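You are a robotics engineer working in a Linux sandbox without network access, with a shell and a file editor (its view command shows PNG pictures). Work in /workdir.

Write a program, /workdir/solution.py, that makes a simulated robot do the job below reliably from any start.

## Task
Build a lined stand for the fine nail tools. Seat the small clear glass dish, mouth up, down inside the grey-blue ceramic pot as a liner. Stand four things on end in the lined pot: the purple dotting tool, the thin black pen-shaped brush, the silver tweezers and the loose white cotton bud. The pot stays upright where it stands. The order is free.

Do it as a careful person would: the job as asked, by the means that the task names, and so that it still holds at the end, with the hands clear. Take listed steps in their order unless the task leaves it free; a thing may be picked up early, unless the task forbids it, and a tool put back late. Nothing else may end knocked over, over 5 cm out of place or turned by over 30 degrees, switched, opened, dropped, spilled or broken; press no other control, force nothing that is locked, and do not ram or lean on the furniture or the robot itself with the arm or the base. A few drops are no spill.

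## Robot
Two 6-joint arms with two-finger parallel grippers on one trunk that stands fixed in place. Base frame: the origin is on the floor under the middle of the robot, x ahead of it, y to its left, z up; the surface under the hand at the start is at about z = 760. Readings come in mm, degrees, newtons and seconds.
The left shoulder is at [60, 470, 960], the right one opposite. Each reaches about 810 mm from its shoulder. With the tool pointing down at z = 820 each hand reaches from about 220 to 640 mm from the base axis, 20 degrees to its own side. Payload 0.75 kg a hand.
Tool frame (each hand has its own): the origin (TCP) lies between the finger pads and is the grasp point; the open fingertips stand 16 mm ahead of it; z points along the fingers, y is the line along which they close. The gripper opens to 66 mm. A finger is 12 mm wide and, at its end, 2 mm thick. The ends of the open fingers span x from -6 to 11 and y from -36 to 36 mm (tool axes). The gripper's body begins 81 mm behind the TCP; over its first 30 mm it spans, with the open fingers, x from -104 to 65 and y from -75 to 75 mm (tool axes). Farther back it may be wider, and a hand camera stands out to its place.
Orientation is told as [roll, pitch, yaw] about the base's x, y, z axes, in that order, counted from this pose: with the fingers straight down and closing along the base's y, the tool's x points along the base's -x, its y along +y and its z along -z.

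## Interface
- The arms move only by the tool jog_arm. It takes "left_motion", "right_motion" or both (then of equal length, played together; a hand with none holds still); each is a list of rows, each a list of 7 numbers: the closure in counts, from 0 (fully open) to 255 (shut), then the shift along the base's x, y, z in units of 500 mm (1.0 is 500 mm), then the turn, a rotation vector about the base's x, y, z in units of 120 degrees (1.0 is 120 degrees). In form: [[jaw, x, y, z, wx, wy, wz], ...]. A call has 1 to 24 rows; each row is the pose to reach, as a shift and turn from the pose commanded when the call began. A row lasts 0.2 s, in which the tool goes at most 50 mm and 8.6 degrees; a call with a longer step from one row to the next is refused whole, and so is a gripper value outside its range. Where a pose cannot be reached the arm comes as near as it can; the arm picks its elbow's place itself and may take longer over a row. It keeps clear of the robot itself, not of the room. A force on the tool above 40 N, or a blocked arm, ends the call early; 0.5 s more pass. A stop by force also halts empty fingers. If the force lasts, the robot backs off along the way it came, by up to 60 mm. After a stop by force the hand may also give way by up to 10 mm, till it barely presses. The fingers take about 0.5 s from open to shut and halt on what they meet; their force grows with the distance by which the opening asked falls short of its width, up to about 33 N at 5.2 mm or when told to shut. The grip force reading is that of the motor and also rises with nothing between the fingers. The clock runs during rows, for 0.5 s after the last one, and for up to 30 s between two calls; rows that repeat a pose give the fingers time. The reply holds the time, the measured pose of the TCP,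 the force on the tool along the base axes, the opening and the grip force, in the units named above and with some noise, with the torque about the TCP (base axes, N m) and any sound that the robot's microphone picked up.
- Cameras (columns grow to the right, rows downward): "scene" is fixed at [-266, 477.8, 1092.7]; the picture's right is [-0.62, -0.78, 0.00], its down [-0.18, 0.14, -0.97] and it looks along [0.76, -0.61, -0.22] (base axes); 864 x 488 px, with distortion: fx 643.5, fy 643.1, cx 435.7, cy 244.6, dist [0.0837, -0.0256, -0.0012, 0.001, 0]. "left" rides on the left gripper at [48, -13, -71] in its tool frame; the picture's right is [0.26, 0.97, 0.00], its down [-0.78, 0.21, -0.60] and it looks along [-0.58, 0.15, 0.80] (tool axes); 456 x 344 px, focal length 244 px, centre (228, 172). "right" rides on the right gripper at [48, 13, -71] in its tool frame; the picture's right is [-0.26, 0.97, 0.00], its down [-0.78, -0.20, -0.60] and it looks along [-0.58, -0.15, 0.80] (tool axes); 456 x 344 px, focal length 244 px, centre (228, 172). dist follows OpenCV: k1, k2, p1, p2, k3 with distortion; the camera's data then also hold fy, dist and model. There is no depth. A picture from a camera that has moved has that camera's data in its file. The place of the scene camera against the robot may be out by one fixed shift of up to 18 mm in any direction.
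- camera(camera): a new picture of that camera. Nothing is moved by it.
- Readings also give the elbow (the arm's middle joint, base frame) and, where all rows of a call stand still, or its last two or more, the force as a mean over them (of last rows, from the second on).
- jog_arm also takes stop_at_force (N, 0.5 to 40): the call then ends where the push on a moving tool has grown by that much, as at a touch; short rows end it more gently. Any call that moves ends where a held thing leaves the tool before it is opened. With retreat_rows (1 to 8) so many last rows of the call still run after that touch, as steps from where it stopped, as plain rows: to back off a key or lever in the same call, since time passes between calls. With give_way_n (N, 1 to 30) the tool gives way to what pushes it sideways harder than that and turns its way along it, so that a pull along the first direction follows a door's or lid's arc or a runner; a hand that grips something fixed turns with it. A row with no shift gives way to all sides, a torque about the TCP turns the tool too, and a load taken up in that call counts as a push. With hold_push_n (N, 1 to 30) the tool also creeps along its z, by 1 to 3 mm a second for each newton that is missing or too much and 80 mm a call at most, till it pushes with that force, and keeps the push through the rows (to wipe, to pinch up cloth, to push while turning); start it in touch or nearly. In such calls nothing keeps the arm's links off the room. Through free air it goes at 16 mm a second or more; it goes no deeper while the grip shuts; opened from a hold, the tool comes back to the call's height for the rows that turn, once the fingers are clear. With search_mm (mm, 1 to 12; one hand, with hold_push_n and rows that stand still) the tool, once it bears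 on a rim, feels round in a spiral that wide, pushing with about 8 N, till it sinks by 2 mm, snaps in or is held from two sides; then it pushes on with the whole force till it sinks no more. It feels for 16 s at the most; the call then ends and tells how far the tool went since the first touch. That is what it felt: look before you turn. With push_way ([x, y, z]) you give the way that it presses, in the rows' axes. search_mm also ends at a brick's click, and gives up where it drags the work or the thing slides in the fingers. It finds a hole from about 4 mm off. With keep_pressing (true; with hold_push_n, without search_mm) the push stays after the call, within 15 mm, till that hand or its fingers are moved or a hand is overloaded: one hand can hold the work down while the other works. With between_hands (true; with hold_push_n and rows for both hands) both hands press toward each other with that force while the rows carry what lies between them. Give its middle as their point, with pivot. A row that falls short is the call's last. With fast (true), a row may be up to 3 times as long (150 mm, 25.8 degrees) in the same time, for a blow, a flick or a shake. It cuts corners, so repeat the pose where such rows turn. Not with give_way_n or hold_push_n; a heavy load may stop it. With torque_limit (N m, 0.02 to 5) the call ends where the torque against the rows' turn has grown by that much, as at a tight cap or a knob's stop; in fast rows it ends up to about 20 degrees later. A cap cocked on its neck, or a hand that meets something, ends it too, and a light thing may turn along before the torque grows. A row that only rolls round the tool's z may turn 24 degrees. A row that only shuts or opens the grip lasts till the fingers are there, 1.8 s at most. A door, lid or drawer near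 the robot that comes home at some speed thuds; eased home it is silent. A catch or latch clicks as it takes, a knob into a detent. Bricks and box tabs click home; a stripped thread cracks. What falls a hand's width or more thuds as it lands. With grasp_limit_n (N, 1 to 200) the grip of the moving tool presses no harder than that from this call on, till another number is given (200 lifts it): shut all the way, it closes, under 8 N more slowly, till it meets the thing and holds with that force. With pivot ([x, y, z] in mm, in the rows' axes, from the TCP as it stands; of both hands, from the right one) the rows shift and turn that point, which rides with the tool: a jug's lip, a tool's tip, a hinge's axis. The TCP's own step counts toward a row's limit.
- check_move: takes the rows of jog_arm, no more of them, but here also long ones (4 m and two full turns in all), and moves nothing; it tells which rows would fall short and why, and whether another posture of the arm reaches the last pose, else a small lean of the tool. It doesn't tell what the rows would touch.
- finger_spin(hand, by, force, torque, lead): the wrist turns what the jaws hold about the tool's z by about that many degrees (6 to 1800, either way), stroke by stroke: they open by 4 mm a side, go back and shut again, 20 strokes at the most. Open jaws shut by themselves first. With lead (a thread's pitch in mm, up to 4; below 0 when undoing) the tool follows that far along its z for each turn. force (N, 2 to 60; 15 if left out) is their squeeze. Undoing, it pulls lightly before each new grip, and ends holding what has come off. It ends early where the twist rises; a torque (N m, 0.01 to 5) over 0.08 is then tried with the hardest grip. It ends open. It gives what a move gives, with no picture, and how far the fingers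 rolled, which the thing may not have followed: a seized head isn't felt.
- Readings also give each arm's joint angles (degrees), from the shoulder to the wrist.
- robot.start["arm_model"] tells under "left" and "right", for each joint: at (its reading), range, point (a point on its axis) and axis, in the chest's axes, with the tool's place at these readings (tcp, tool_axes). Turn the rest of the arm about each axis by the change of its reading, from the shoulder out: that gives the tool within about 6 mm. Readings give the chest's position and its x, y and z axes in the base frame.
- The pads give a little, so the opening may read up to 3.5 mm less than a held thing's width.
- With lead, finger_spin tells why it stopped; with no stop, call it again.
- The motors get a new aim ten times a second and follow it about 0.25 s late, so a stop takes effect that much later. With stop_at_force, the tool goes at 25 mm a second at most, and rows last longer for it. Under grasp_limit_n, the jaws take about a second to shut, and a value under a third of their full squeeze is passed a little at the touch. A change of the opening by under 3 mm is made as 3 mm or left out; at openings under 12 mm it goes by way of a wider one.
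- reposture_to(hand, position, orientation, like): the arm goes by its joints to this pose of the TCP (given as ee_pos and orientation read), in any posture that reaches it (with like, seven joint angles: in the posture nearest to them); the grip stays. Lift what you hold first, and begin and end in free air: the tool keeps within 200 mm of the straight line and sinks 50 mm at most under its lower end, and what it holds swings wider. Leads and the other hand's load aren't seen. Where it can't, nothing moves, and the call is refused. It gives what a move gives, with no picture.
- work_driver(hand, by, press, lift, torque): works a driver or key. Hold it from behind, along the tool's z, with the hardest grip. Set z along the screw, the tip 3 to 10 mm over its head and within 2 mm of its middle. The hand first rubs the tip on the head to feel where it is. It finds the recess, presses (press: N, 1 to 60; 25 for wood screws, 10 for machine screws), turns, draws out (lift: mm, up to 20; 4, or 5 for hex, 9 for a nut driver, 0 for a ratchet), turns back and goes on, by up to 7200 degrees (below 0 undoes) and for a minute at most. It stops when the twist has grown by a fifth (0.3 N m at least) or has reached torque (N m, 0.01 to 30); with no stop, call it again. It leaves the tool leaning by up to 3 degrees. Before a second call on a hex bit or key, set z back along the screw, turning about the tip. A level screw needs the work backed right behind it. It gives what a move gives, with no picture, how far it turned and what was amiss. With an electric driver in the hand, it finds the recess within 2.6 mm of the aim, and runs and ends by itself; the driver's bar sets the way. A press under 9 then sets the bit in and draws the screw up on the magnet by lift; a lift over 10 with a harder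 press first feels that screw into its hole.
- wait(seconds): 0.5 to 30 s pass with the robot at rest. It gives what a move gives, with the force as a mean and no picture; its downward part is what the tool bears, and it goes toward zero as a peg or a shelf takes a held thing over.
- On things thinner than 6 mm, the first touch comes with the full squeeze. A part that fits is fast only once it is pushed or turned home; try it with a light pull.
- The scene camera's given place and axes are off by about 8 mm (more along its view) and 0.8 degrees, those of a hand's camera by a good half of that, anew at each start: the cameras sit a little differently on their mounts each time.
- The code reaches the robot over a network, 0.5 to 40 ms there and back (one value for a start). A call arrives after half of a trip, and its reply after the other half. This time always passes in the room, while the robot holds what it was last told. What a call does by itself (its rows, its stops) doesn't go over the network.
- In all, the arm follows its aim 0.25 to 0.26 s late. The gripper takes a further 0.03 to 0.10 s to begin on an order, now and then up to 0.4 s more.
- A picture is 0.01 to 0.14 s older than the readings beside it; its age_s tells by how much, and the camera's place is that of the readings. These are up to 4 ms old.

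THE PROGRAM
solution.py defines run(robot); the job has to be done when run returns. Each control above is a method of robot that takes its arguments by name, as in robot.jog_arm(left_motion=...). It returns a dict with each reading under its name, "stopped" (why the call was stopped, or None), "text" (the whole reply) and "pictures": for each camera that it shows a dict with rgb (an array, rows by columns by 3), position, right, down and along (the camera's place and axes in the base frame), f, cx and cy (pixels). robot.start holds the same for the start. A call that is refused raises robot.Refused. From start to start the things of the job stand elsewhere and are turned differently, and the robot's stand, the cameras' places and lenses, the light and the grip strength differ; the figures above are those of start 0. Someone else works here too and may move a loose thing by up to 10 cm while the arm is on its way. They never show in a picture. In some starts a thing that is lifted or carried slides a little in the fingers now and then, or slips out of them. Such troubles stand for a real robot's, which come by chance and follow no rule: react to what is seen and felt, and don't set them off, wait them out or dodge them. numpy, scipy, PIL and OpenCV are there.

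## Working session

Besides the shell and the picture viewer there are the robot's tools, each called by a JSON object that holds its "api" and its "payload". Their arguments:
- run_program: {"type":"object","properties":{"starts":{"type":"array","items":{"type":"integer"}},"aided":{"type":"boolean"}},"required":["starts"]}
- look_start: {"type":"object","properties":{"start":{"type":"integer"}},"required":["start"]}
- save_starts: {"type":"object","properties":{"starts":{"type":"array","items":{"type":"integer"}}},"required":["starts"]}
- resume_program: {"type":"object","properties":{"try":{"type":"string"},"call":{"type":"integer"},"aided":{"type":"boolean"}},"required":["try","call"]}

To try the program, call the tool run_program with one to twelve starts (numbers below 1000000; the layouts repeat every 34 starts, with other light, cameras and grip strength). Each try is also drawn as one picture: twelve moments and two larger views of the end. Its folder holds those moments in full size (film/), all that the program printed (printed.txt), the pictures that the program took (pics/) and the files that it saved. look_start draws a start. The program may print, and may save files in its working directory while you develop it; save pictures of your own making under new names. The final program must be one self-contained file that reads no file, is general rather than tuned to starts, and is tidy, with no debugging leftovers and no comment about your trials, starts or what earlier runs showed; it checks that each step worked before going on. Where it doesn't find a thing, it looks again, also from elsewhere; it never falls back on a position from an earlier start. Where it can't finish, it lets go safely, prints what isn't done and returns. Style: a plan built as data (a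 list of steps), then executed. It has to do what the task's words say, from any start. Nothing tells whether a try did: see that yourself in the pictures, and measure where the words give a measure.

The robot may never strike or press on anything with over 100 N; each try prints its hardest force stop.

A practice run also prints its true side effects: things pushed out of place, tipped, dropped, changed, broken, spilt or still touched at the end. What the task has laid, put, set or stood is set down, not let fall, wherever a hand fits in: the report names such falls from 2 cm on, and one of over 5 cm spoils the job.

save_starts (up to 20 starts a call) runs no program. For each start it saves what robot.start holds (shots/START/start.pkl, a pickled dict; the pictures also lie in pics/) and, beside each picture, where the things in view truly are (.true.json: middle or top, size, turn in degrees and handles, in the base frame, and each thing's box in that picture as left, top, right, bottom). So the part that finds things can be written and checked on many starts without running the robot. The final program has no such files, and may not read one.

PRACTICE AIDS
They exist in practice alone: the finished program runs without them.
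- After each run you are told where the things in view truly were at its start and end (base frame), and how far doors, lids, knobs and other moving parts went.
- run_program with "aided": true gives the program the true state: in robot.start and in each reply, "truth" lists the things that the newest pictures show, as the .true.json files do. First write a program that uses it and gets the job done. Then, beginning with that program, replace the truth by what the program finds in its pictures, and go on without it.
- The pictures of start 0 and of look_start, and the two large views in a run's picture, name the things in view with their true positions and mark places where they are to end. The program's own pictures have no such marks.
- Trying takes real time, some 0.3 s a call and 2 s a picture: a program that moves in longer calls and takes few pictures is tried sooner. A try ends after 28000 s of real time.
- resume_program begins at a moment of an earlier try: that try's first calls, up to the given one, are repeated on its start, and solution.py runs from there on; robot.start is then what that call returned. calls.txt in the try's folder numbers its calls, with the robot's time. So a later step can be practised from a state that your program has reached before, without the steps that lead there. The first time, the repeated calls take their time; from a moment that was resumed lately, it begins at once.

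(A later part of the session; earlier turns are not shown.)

{"api": "run_program", "payload": {"starts": [0,3,6,7], "aided": true}}

```text
start 0: the program ran to its end; ended at 103 s after 82 calls; force stops 2, the hardest at 40 N; side effects: none; picture: runs/004_start0/film.png
truly, at the start (base frame, mm): glass dish middle [457.0, -33.0, 774.0], turned -80.0 degrees; tool pot middle [449.0, 83.0, 795.0], turned -166.0 degrees; dotting tool middle [383.0, 157.0, 764.0], turned -90.0 degrees; clean-up brush middle [340.0, 168.0, 764.0], turned -90.0 degrees; decal tweezers middle [398.0, -104.0, 765.0], turned -73.0 degrees; cotton bud middle [340.0, 10.0, 762.0], turned 0.0 degrees; tweezers arm middle [401.0, -97.0, 764.0], turned to -0.0 degrees (shut 0.0, open 4.0); polish brush cap middle [555.0, -155.0, 798.0], turned -115.0 degrees; polish brush cap middle [565.0, -215.0, 798.0], turned -101.0 degrees; practice nail on the grey stand middle [533.0, 215.0, 778.0], turned -78.0 degrees; blue stamping polish middle [555.0, -155.0, 783.0], turned -115.0 degrees; silver stamping polish middle [555.0, -65.0, 785.0], turned -80.0 degrees; polish brush cap middle [570.0, -280.0, 798.0], turned -59.0 degrees; practice nail on the white stand middle [540.0, 270.0, 778.0], turned -95.0 degrees; white stamping polish middle [565.0, -215.0, 783.0], turned -101.0 degrees; polish brush cap middle [625.0, -160.0, 798.0], turned -87.0 degrees
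truly, at the end (base frame, mm): glass dish middle [488.0, -65.0, 774.0], turned -46.0 degrees; tool pot middle [449.0, 83.0, 795.0], turned -166.0 degrees; dotting tool middle [383.0, 157.0, 764.0], turned -90.0 degrees; clean-up brush middle [340.0, 168.0, 764.0], turned -90.0 degrees; decal tweezers middle [391.0, -105.0, 765.0], turned -98.0 degrees; cotton bud middle [340.0, 10.0, 762.0], turned 0.0 degrees; polish brush cap middle [589.0, -299.0, 798.0], turned -50.0 degrees; gel polish bottle middle [589.0, -299.0, 783.0], turned -50.0 degrees; practice nail on the white stand middle [540.0, 270.0, 778.0], turned -95.0 degrees; polish brush cap middle [565.0, -215.0, 798.0], turned -101.0 degrees; practice nail on the grey stand middle [533.0, 215.0, 778.0], turned -78.0 degrees; cotton pad middle [670.0, -330.0, 761.0], its own corners [[650.0, -297.0, 761.0], [637.0, -350.0, 761.0], [690.0, -363.0, 761.0], [703.0, -310.0, 761.0]], 100% lying open; white stamping polish middle [565.0, -215.0, 783.0], turned -101.0 degrees; practice nail on the black stand middle [600.0, 275.0, 778.0], turned -104.0 degrees; mixer cup middle [760.0, -430.0, 818.0], slid to -0.0 (shut 0.0, open 3.0)
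truly, parts that move: tweezers arm turns from 0 (shut) to 4 (open) degrees: -0 at the start, -0 to -0 on the way, -0 at the end; jelly stamper head slides from 0 (shut) to 4 (open) mm: -0 at the start, -0 to -0 on the way, -0 at the end; mixer cup slides from 0 (shut) to 3 (open) mm: -0 at the start, -0 to -0 on the way, -0 at the end
6.9 57.8  2.4 63.1 58.3] dq [  4.94   1.43  -9.   -59.53  20.5  143.78] F [6.6, 6.2, -6.4] w 65.9 None
right t 89.2 pos [415.4 -55.3 801.7] err [  -8.7 -129.3  -98.3] [ -7.   55.9 -61.7] q [ 53.   70.3  22.6 -10.1 103.7  89.5] dq [-14.75  24.83 -48.54  66.73  61.28 -10.43] F [-16.9, -21.6, 2.9] w 65.9 None
right t 90.3 pos [414.1 -54.6 795.9] err [ -10.  -128.6  -98.2] [ -6.9  55.7 -61.9] q [ 53.2  70.4  23.5 -10.2 102.8  89.9] dq [-14.55  24.42 -47.89  67.43  60.55 -10.98] F [5.4, 9.6, 4.3] w 65.9 None
snap right tool pot real 0.7
right t 91.3 pos [414.  -54.7 799.3] err [ -10.1 -128.7 -100.7] [ -7.   55.8 -62.1] q [ 53.2  70.7  22.3 -10.2 103.9  89.9] dq [-14.57  25.36 -49.09  66.65  61.57 -10.03] F [-17.4, -23.6, 2.0] w 65.9 None
right t 94.5 pos [ 383.3 -143.   796.5] err [  47.3 -126.2 -103.5] [34.2 39.3  0.4] q [23.3 49.2 88.7 62.1 78.3 83.6] dq [-32.26  18.89  10.44  52.22  18.95 -57.72] F [-10.9, -5.0, 3.8] w 65.9 stopped in row 14 (right hand): the force on the tool passed its limit at 40 N (the readings are from after the stop); the commanded pose is now the measured one
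right t 95.6 pos [ 387.8 -141.4  793. ] err [  51.8 -124.6  -87.4] [33.6 40.  -1. ] q [23.3 50.1 87.4 62.  78.2 85.6] dq [-32.27  18.51   7.35  51.75  21.94 -55.08] F [-12.8, -8.7, 21.9] w 65.9 None
snap right cotton bud real 0.9
right t 96.6 pos [ 386.2 -141.9  794. ] err [  50.2 -125.1 -106. ] [33.9 39.7 -0.3] q [23.3 49.9 87.8 62.  78.2 84.7] dq [-32.26  19.58   9.45  52.11  18.99 -56.6 ] F [15.0, 7.2, -2.3] w 65.9 None
right t 98.2 pos [ 458.8 -254.4  802.6] err [  50.1 -122.9  -97.4] [21.8 47.4  1. ] q [ 11.4  62.7  57.7  43.7 106.5  83. ] dq [-27.05  36.49 -27.66  28.08  42.76 -22.09] F [-24.3, -4.1, 8.4] w 65.9 None
right t 99.3 pos [ 460.4 -253.5  794. ] err [  51.7 -122.   -89.4] [21.  48.1 -0. ] q [ 11.5  64.2  56.2  43.6 106.5  84.4] dq [-26.95  36.88 -30.61  27.63  45.29 -19.89] F [-22.2, -2.7, 17.2] w 65.9 None
snap right decal tweezers real 0.7
right t 100.3 pos [ 459.9 -253.8  795. ] err [  51.2 -122.3 -105. ] [21.2 48.   0.3] q [ 11.5  64.   56.5  43.6 106.5  83.9] dq [-26.96  37.96 -29.07  27.97  42.88 -21.08] F [23.1, 5.5, -2.0] w 65.9 None
skip dotting tool [384.41304756 201.98421868 879.32183632]
skip clean-up brush [335.51555014 210.70523682 879.32183632]
right t 103.1 pos [ 350.6 -553.4  942.9] err [  50.6 -123.4 -107.1] [-37.4  37.1  -8.4] q [  2.8  19.6 102.2 -29.9 102.3  17.5] dq [ -6.63  41.48 -11.65 -29.97  14.3    8.03] F [16.8, 2.3, -3.4] w 65.9 None

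start 3: the program ran to its end; ended at 105 s after 78 calls; force stops 0; side effects: none; picture: runs/004_start3/film.png
truly, at the start (base frame, mm): glass dish middle [503.0, -22.0, 774.0], turned 134.0 degrees; tool pot middle [493.0, 74.0, 795.0], turned -54.0 degrees; dotting tool middle [433.0, 107.0, 764.0], turned -90.0 degrees; clean-up brush middle [390.0, 118.0, 764.0], turned -90.0 degrees; decal tweezers middle [425.0, -144.0, 765.0], turned 41.0 degrees; cotton bud middle [390.0, -40.0, 762.0], turned 0.0 degrees; tweezers arm middle [417.0, -145.0, 764.0], turned to -0.0 degrees (shut 0.0, open 4.0); practice nail on the grey stand middle [583.0, 165.0, 778.0], turned -78.0 degrees; practice nail on the white stand middle [590.0, 220.0, 778.0], turned -95.0 degrees; polish brush cap middle [605.0, -205.0, 798.0], turned -115.0 degrees; practice nail on the pink stand middle [600.0, 305.0, 777.0], turned -86.0 degrees; silver stamping polish middle [605.0, -115.0, 785.0], turned -80.0 degrees; practice nail on the black stand middle [650.0, 225.0, 778.0], turned -104.0 degrees; blue stamping polish middle [605.0, -205.0, 783.0], turned -115.0 degrees; practice nail on the yellow stand middle [605.0, 365.0, 777.0], turned -68.0 degrees; polish brush cap middle [615.0, -265.0, 798.0], turned -101.0 degrees
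truly, at the end (base frame, mm): glass dish middle [503.0, -22.0, 774.0], turned 134.0 degrees; tool pot middle [496.0, 74.0, 795.0], turned -56.0 degrees; dotting tool middle [433.0, 107.0, 764.0], turned -90.0 degrees; clean-up brush middle [390.0, 118.0, 764.0], turned -90.0 degrees; decal tweezers middle [425.0, -144.0, 765.0], turned 41.0 degrees; cotton bud middle [390.0, -40.0, 762.0], turned 0.0 degrees; polish brush cap middle [620.0, -330.0, 798.0], turned -59.0 degrees; tweezers arm middle [417.0, -145.0, 764.0], turned to -0.0 degrees (shut 0.0, open 4.0); practice nail on the yellow stand middle [605.0, 365.0, 777.0], turned -68.0 degrees; polish brush cap middle [615.0, -265.0, 798.0], turned -101.0 degrees; practice nail on the pink stand middle [600.0, 305.0, 777.0], turned -86.0 degrees; gel polish bottle middle [620.0, -330.0, 783.0], turned -59.0 degrees; polish brush cap middle [605.0, -205.0, 798.0], turned -115.0 degrees; white stamping polish middle [615.0, -265.0, 783.0], turned -101.0 degrees
truly, parts that move: tweezers arm turns from 0 (shut) to 4 (open) degrees: -0 at the start, -0 to -0 on the way, -0 at the end; jelly stamper head slides from 0 (shut) to 4 (open) mm: -0 at the start, -0 to -0 on the way, -0 at the end
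[488.9  46.2 893.7] err [-2.6 -3.3 -3.5] [-0.5  1.3  0.8] q [ 39.9  50.1  58.8  58.2  45.5 -80.1] dq [-0.34  0.23 -0.06 -0.29  1.67  0.49] F [-11.2, -8.6, 2.1] w 66.0 None
snap right tool pot real 0.7
right t 84.9 pos [489.1  46.4 893.9] err [-2.4 -3.1 -6.1] [-0.4  1.2  0.7] q [ 39.9  50.1  58.8  58.2  45.5 -80.1] dq [-0.33  0.43  0.12  0.16  1.34 -0.06] F [-13.0, -11.5, 1.5] w 66.0 None
right t 88.4 pos [466.3  64.2 886.8] err [ -1.3  -2.3 -13.2] [-1.4  0.9  0.5] q [ 63.8  49.8  64.6 -72.5  42.3  93.6] dq [-0.13  0.67  0.62  0.54 -0.52 -0.76] F [6.0, 8.6, -1.9] w 66.0 None
right t 89.5 pos [466.5  63.8 886.5] err [-1.1 -2.7 -7.6] [-1.   0.7  0.3] q [ 63.8  49.8  64.8 -73.1  42.3  94.6] dq [-0.12  0.11  0.74  0.57 -0.35 -0.76] F [3.1, 8.4, 0.9] w 66.0 None
snap right tool pot real 0.6
right t 90.4 pos [465.8  63.7 885.8] err [ -1.8  -2.8 -14.2] [-1.4  0.9  0.4] q [ 63.8  49.8  64.8 -72.7  42.3  94. ] dq [-0.08  0.68  0.82  0.34 -0.44 -0.46] F [1.4, -0.2, -2.2] w 66.0 None
right t 94.3 pos [391.5 -70.7 884.7] err [ -0.8   0.4 -15.3] [-2.2  1.   0.3] q [ 46.6  31.5  79.1  10.9  61.2 131.7] dq [ 0.4   2.37 -1.33 -1.06  1.13  0.65] F [12.2, 14.3, -3.6] w 66.0 None
right t 95.5 pos [390.8 -72.2 875.8] err [-1.5 -1.1 -4.6] [-1.6  0.7  0.1] q [ 46.6  31.4  81.1  11.3  58.6 131.4] dq [ 0.28  0.93 -0.95 -0.96  1.53  0.89] F [7.0, 9.1, 2.0] w 66.0 None
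snap right cotton bud real 0.5
right t 96.4 pos [387.7 -74.8 880.2] err [ -4.6  -3.7 -19.8] [-2.6  1.8  0.3] q [ 46.5  31.2  80.4  11.2  60.9 131.6] dq [ 0.28  2.15 -0.08 -0.7   0.97  0.39] F [0.0, 0.4, -8.6] w 66.0 None
right t 100.5 pos [ 436.7 -131.9  900.4] err [-2.2 -1.3  0.4] [-0.2  0.9 -0.3] q [ 41.6  47.5  47.4   0.8 100.8   0.9] dq [-0.15  0.05 -0.03  0.53  0.77  0.15] F [-19.8, -17.5, -2.4] w 66.0 None
right t 101.6 pos [ 438.8 -130.4  887.8] err [-0.1  0.2  4.4] [ 0.1  0.6 -0.3] q [41.6 48.4 48.3  0.8 98.8  0.8] dq [-0.18  0.26 -1.27  0.52  1.4   0.11] F [2.4, 2.6, 5.1] w 66.0 None
snap right decal tweezers real 0.5
right t 102.5 pos [ 435.9 -132.6  892.6] err [-3.  -2.  -7.4] [-0.7  1.5 -0.3] q [ 41.6  48.4  47.5   0.8 100.8   0.8] dq [-0.15  0.82  0.18  0.54  0.6   0.14] F [-14.2, -10.1, -4.6] w 66.0 None
skip dotting tool [420.0088242  157.57563923 879.32183632]
skip clean-up brush [390.72127008 156.69440009 879.32183632]
right t 105.3 pos [ 301.7 -428.5 1050.7] err [1.7 1.5 0.7] [0.4 0.9 0.6] q [  9.3 -20.9 113.    0.5  88.8   8.7] dq [-0.15  0.92 -0.88  0.53  0.79 -0.77] F [11.7, 3.4, 5.4] w 66.0 None

start 6: the program ran to its end; ended at 131 s after 97 calls; force stops 0; side effects: none; picture: runs/004_start6/film.png
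truly, at the start (base frame, mm): glass dish middle [377.0, -122.0, 774.0], turned 124.0 degrees; tool pot middle [445.0, 115.0, 795.0], turned 150.0 degrees; dotting tool middle [383.0, 157.0, 764.0], turned -90.0 degrees; clean-up brush middle [340.0, 167.0, 764.0], turned -90.0 degrees; decal tweezers middle [319.0, -124.0, 765.0], turned 103.0 degrees; cotton bud middle [340.0, 10.0, 762.0], turned 0.0 degrees; tweezers arm middle [315.0, -131.0, 764.0], turned to -0.0 degrees (shut 0.0, open 4.0); practice nail on the grey stand middle [533.0, 215.0, 778.0], turned -78.0 degrees; polish brush cap middle [555.0, -155.0, 798.0], turned -115.0 degrees; practice nail on the white stand middle [540.0, 270.0, 778.0], turned -95.0 degrees; silver stamping polish middle [555.0, -65.0, 785.0], turned -80.0 degrees; polish brush cap middle [565.0, -215.0, 798.0], turned -101.0 degrees; blue stamping polish middle [555.0, -155.0, 783.0], turned -115.0 degrees; practice nail on the pink stand middle [550.0, 355.0, 777.0], turned -86.0 degrees; practice nail on the black stand middle [600.0, 275.0, 778.0], turned -104.0 degrees; white stamping polish middle [565.0, -215.0, 783.0], turned -101.0 degrees
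truly, at the end (base frame, mm): glass dish middle [377.0, -122.0, 774.0], turned 124.0 degrees; tool pot middle [455.0, 123.0, 795.0], turned 148.0 degrees; dotting tool middle [383.0, 157.0, 764.0], turned -90.0 degrees; clean-up brush middle [340.0, 167.0, 764.0], turned -90.0 degrees; decal tweezers middle [319.0, -124.0, 765.0], turned 103.0 degrees; cotton bud middle [340.0, 10.0, 762.0], turned 0.0 degrees; practice nail on the yellow stand middle [555.0, 415.0, 777.0], turned -68.0 degrees; practice nail on the pink stand middle [550.0, 355.0, 777.0], turned -86.0 degrees; polish brush cap middle [570.0, -280.0, 798.0], turned -59.0 degrees; practice nail on the white stand middle [540.0, 270.0, 778.0], turned -95.0 degrees; gel polish bottle middle [570.0, -280.0, 783.0], turned -59.0 degrees; polish brush cap middle [565.0, -215.0, 798.0], turned -101.0 degrees; tweezers arm middle [315.0, -131.0, 764.0], turned to -0.0 degrees (shut 0.0, open 4.0); practice nail on the grey stand middle [533.0, 215.0, 778.0], turned -78.0 degrees; practice nail on the green stand middle [610.0, 355.0, 777.0], turned -77.0 degrees; white stamping polish middle [565.0, -215.0, 783.0], turned -101.0 degrees
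truly, parts that move: tweezers arm turns from 0 (shut) to 4 (open) degrees: -0 at the start, -0 to -0 on the way, -0 at the end; jelly stamper head slides from 0 (shut) to 4 (open) mm: -0 at the start, -0 to -0 on the way, -0 at the end
9] err [-4.7 -3.8 -4.3] [-0.8  1.1  0.6] q [ 45.4  50.7  57.6  57.3  45.4 -79. ] dq [-0.09 -0.34  1.09 -0.15  0.93  0.17] F [-16.4, -18.1, 2.1] w 65.9 None
snap right tool pot real 1.3
right t 107.9 pos [442.1  87.3 894.5] err [-3.6 -3.1 -5.5] [-0.7  0.9  0.6] q [ 45.4  50.7  57.2  57.2  45.4 -78.8] dq [-0.1  -0.04  0.79 -0.04  0.78 -0.03] F [-17.7, -16.8, 1.2] w 65.9 None
right t 111.5 pos [420.5 100.1 884.1] err [  0.1  -5.1 -15.9] [-1.9  0.9  0.2] q [ 68.7  50.9  62.8 -71.3  42.7  92. ] dq [-0.29  0.67  0.99  0.62 -0.36 -0.84] F [0.9, 0.7, -1.8] w 65.9 None
right t 112.6 pos [420.2 100.8 885.3] err [-0.2 -4.4 -8.8] [-1.4  0.7  0. ] q [ 68.7  50.9  62.8 -71.9  42.7  93. ] dq [-0.18  0.13  0.81  0.79 -0.04 -0.97] F [2.0, 0.4, 0.2] w 65.9 None
snap right tool pot real 0.7
right t 113.5 pos [419.9 100.6 884.9] err [ -0.5  -4.6 -15.1] [-1.6  0.7  0.2] q [ 68.8  50.9  62.8 -71.7  42.7  92.6] dq [-0.18  0.63  1.08  0.14 -0.32 -0.24] F [4.6, 10.3, -2.4] w 65.9 None
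right t 117.4 pos [344.9 -25.7 884.2] err [ -2.5  -1.9 -15.8] [-2.3  0.7  0.5] q [ 54.3  32.4  77.6   9.2  60.4 140. ] dq [ 0.39  1.88 -0.45 -0.97  0.78  0.38] F [9.5, 15.8, -3.8] w 65.9 None
right t 118.6 pos [344.7 -26.  876.4] err [-2.7 -2.2 -4. ] [-1.7  0.4 -0.1] q [ 54.3  32.4  79.2   9.5  58.  140.1] dq [ 0.39  0.57 -0.48 -1.06  1.38  1.14] F [6.0, 10.3, 1.9] w 65.9 None
snap right cotton bud real 0.7
right t 119.5 pos [341.7 -29.9 879.5] err [ -5.7  -6.1 -20.5] [-3.   1.5  0.1] q [ 54.3  32.3  78.5   9.4  60.5 140.3] dq [ 0.35  1.8   0.55 -0.79  0.84  0.72] F [-1.6, -2.1, -8.8] w 65.9 None
right t 125.8 pos [ 306.6 -106.2  889. ] err [ -1.   -2.9 -11. ] [-1.3  1.8 -0.6] q [ 60.1  30.5  80.5  -9.4  82.3 -40.3] dq [-0.47  1.61 -0.31  0.9   0.69 -0.35] F [9.7, 17.7, -3.7] w 65.9 None
right t 126.9 pos [ 306.8 -105.9  882.6] err [-0.8 -2.6 -0.8] [-0.7  1.4 -0.1] q [ 60.1  30.5  81.7  -9.5  80.4 -40.5] dq [-0.43  0.44 -0.52  0.83  1.29 -0.86] F [5.5, 9.9, 2.5] w 65.9 None
snap right decal tweezers real 1.2
right t 127.8 pos [ 304.7 -109.7  886.4] err [ -2.9  -6.4 -13.6] [-2.1  2.1 -0.4] q [ 60.1  30.4  81.3  -9.5  82.4 -40.5] dq [-0.42  1.61  0.36  0.75  0.84 -0.43] F [-1.0, -2.3, -8.7] w 65.9 None
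skip dotting tool [386.04835895 196.10010093 879.32183632]
skip clean-up brush [346.45184287 202.9202601  879.32183632]
right t 131.2 pos [ 303.3 -429.2 1052.3] err [3.3 0.8 2.3] [0.1 0.7 0.6] q [  9.4 -20.8 112.6   0.2  88.9   8.8] dq [-0.11  1.09 -1.33  0.21  0.92 -0.71] F [12.0, 4.2, 4.9] w 65.9 None

start 7: the program ran to its end; ended at 131 s after 96 calls; force stops 0; side effects: none; picture: runs/004_start7/film.png
truly, at the start (base frame, mm): glass dish middle [402.0, -16.0, 774.0], turned 162.0 degrees; tool pot middle [457.0, 115.0, 795.0], turned 77.0 degrees; dotting tool middle [383.0, 157.0, 764.0], turned -90.0 degrees; clean-up brush middle [340.0, 168.0, 764.0], turned -90.0 degrees; decal tweezers middle [397.0, -184.0, 765.0], turned -78.0 degrees; cotton bud middle [340.0, 10.0, 762.0], turned 0.0 degrees; practice nail on the grey stand middle [533.0, 215.0, 778.0], turned -78.0 degrees; practice nail on the white stand middle [540.0, 270.0, 778.0], turned -95.0 degrees; practice nail on the pink stand middle [550.0, 355.0, 777.0], turned -86.0 degrees; practice nail on the black stand middle [600.0, 275.0, 778.0], turned -104.0 degrees; tweezers arm middle [400.0, -177.0, 764.0], turned to -0.0 degrees (shut 0.0, open 4.0); jelly stamper head middle [670.0, 265.0, 813.0], slid to -0.0 (shut 0.0, open 4.0); polish brush cap middle [641.0, 86.0, 770.0], turned 32.0 degrees; practice nail on the yellow stand middle [555.0, 415.0, 777.0], turned -68.0 degrees; practice nail on the green stand middle [610.0, 355.0, 777.0], turned -77.0 degrees; penguin stamping plate middle [639.0, 112.0, 762.0], turned 127.0 degrees
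truly, at the end (base frame, mm): glass dish middle [402.0, -16.0, 774.0], turned 162.0 degrees; tool pot middle [460.0, 119.0, 795.0], turned 74.0 degrees; dotting tool middle [383.0, 157.0, 764.0], turned -90.0 degrees; clean-up brush middle [340.0, 168.0, 764.0], turned -90.0 degrees; decal tweezers middle [397.0, -184.0, 765.0], turned -78.0 degrees; cotton bud middle [340.0, 10.0, 762.0], turned 0.0 degrees; practice nail on the yellow stand middle [555.0, 415.0, 777.0], turned -68.0 degrees; practice nail on the pink stand middle [550.0, 355.0, 777.0], turned -86.0 degrees; polish brush cap middle [570.0, -280.0, 798.0], turned -59.0 degrees; tweezers arm middle [400.0, -177.0, 764.0], turned to -0.0 degrees (shut 0.0, open 4.0); practice nail on the white stand middle [540.0, 270.0, 778.0], turned -95.0 degrees; gel polish bottle middle [570.0, -280.0, 783.0], turned -59.0 degrees; polish brush cap middle [565.0, -215.0, 798.0], turned -101.0 degrees; practice nail on the grey stand middle [533.0, 215.0, 778.0], turned -78.0 degrees; practice nail on the green stand middle [610.0, 355.0, 777.0], turned -77.0 degrees; practice nail on the purple stand middle [622.0, 418.0, 777.0], turned -98.0 degrees
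truly, parts that move: tweezers arm turns from 0 (shut) to 4 (open) degrees: -0 at the start, -0 to -0 on the way, -0 at the end; jelly stamper head slides from 0 (shut) to 4 (open) mm: -0 at the start, -0 to -0 on the way, -0 at the end
 896.5] err [-3.4 -1.5 -0.7] [-0.4  0.3  0.8] q [ 44.8  52.5  53.6  55.9  46.  -77.3] dq [-0.01 -0.26  0.42 -0.16  0.8  -0.14] F [4.3, 4.5, 5.2] w 66.0 None
snap right tool pot real 1.2
right t 112.1 pos [454.2  88.6 896. ] err [-3.2 -1.8 -4. ] [-0.5  0.4  0.6] q [ 44.8  52.5  53.6  55.8  46.  -77.1] dq [-0.02 -0.05  0.62  0.01  0.54 -0.39] F [-7.5, -5.4, 2.7] w 66.0 None
right t 115.8 pos [432.  101.3 886.4] err [ -0.2  -4.3 -13.6] [-1.5  0.9  0.3] q [ 67.7  52.2  59.9 -69.9  42.8  90.2] dq [-0.27  0.41  1.12  0.48 -0.56 -0.56] F [3.8, 10.0, -1.0] w 66.0 None
right t 116.9 pos [432.9 101.9 887.5] err [ 0.7 -3.7 -6.6] [-0.9  0.6  0. ] q [ 67.7  52.2  59.9 -70.7  42.8  91.3] dq [-0.25  0.02  0.76  0.53 -0.23 -0.52] F [3.4, 9.2, 1.7] w 66.0 None
snap right tool pot real 0.7
right t 117.8 pos [432.  101.7 886.3] err [ -0.2  -3.9 -13.7] [-1.2  0.8  0.2] q [ 67.7  52.2  59.9 -70.3  42.8  90.7] dq [-0.22  0.52  1.03  0.17 -0.49 -0.04] F [4.0, 7.8, -1.8] w 66.0 None
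right t 121.8 pos [338.3 -26.2 883.4] err [ -2.7  -1.2 -16.6] [-2.2  0.8  0.2] q [ 54.9  31.6  79.1   9.3  59.5 140.7] dq [ 0.41  1.99 -0.43 -0.84  0.6   0.62] F [12.6, 17.9, -3.6] w 66.0 None
right t 122.9 pos [338.3 -27.5 874.8] err [-2.7 -2.5 -5.6] [-1.6  0.5 -0.1] q [ 54.8  31.6  81.    9.6  56.9 140.4] dq [ 0.3   0.63 -0.24 -0.84  1.08  0.9 ] F [7.1, 10.9, 2.3] w 66.0 None
snap right cotton bud real 0.7
right t 123.8 pos [335.5 -30.4 878.3] err [ -5.5  -5.4 -21.7] [-2.8  1.5  0.2] q [ 54.8  31.6  80.1   9.6  59.5 140.6] dq [ 0.32  1.95  0.61 -0.58  0.51  0.46] F [-2.3, -1.4, -9.6] w 66.0 None
right t 125.7 pos [ 398.7 -221.9  891.3] err [-2.2 -1.3 -8.7] [-1.3  1.2 -0. ] q [ 29.7  16.9 101.9  16.1  59.2  99.8] dq [ 0.24  1.22 -0.16 -0.7   0.47  0.74] F [15.3, 9.6, -1.9] w 66.0 None
right t 126.8 pos [ 399.  -222.3  884.9] err [-1.9 -1.7  1.5] [-0.7  0.3  0.1] q [ 29.6  16.9 103.3  16.6  56.8  98.7] dq [ 0.14 -0.28 -0.02 -0.71  0.74  0.6 ] F [6.7, 4.5, 3.2] w 66.0 None
snap right decal tweezers real 0.6
right t 127.7 pos [ 394.2 -224.7  886.7] err [ -6.7  -4.1 -13.3] [-1.5  1.9  0.2] q [ 29.6  16.9 103.   16.4  59.   99.3] dq [ 0.15  1.19  0.9  -0.51  0.24  0.21] F [-2.3, -0.6, -9.9] w 66.0 None
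skip dotting tool [385.49980667 194.52355827 879.32183632]
skip clean-up brush [331.7952063  209.76944679 879.32183632]
right t 130.6 pos [ 302.5 -430.9 1051. ] err [ 2.5 -0.9  1. ] [0.4 0.7 0.1] q [  8.7 -21.  113.1   0.5  88.6   8.6] dq [-0.71  0.86 -0.89  0.5   0.66 -0.82] F [12.0, 2.6, 4.3] w 66.0 None
```

```bash
cd /workdir; grep -n -B3 -m1 "stopped" runs/004_start0/printed.txt | cut -c1-330; python3 - <<'E'
import pickle,numpy as np,cv2
for s in (3,6,7):
    L=pickle.load(open(f'runs/004_start{s}/log.pkl','rb'))
    prev=None
    for i,l in enumerate(L):
        if 'pic' in l:
            t=[t['centre'] for t in l['truth'] if t['name']=='tool pot']
            if t and t!=prev: print(s,i,l['tag'],l['cam'],t); prev=t
L=[l for l in pickle.load(open('runs/004_start7/log.pkl','rb')) if 'pic' in l]
ims=[]
for l in L:
    im=l['pic']['rgb'].copy();cv2.putText(im,l['cam'][0]+' '+l['tag'],(3,335),0,0.6,(255,255,0));ims.append(im)
while len(ims)%16: ims.append(ims[0]*0)
print(len(L))
for k in range(len(ims)//16): cv2.imwrite(f'dev/v{k}.png',np.vstack([np.hstack(ims[k*16+4*r:k*16+4*r+4]) for r in range(4)])[:,:,::-1])
E
```

```text
74-right t 90.3 pos [414.1 -54.6 795.9] err [ -10.  -128.6  -98.2] [ -6.9  55.7 -61.9] q [ 53.2  70.4  23.5 -10.2 102.8  89.9] dq [-14.55  24.42 -47.89  67.43  60.55 -10.98] F [5.4, 9.6, 4.3] w 65.9 None
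75-snap right tool pot real 0.7
76-right t 91.3 pos [414.  -54.7 799.3] err [ -10.1 -128.7 -100.7] [ -7.   55.8 -62.1] q [ 53.2  70.7  22.3 -10.2 103.9  89.9] dq [-14.57  25.36 -49.09  66.65  61.57 -10.03] F [-17.4, -23.6, 2.0] w 65.9 None
77:right t 94.5 pos [ 383.3 -143.   796.5] err [  47.3 -126.2 -103.5] [34.2 39.3  0.4] q [23.3 49.2 88.7 62.1 78.3 83.6] dq [-32.26  18.89  10.44  52.22  18.95 -57.72] F [-10.9, -5.0, 3.8] w 65.9 stopped in row 14 (right hand): the force on the tool passed its limit at 40 N (the readings are from after the stop); the commanded p
3 0 start left [[493.0, 74.0, 795.0]]
3 27 tool pot left [[496.0, 74.0, 795.0]]
6 0 start left [[445.0, 115.0, 795.0]]
6 78 tool pot right [[455.0, 123.0, 795.0]]
7 0 start left [[457.0, 115.0, 795.0]]
7 78 tool pot right [[460.0, 119.0, 795.0]]
31
```

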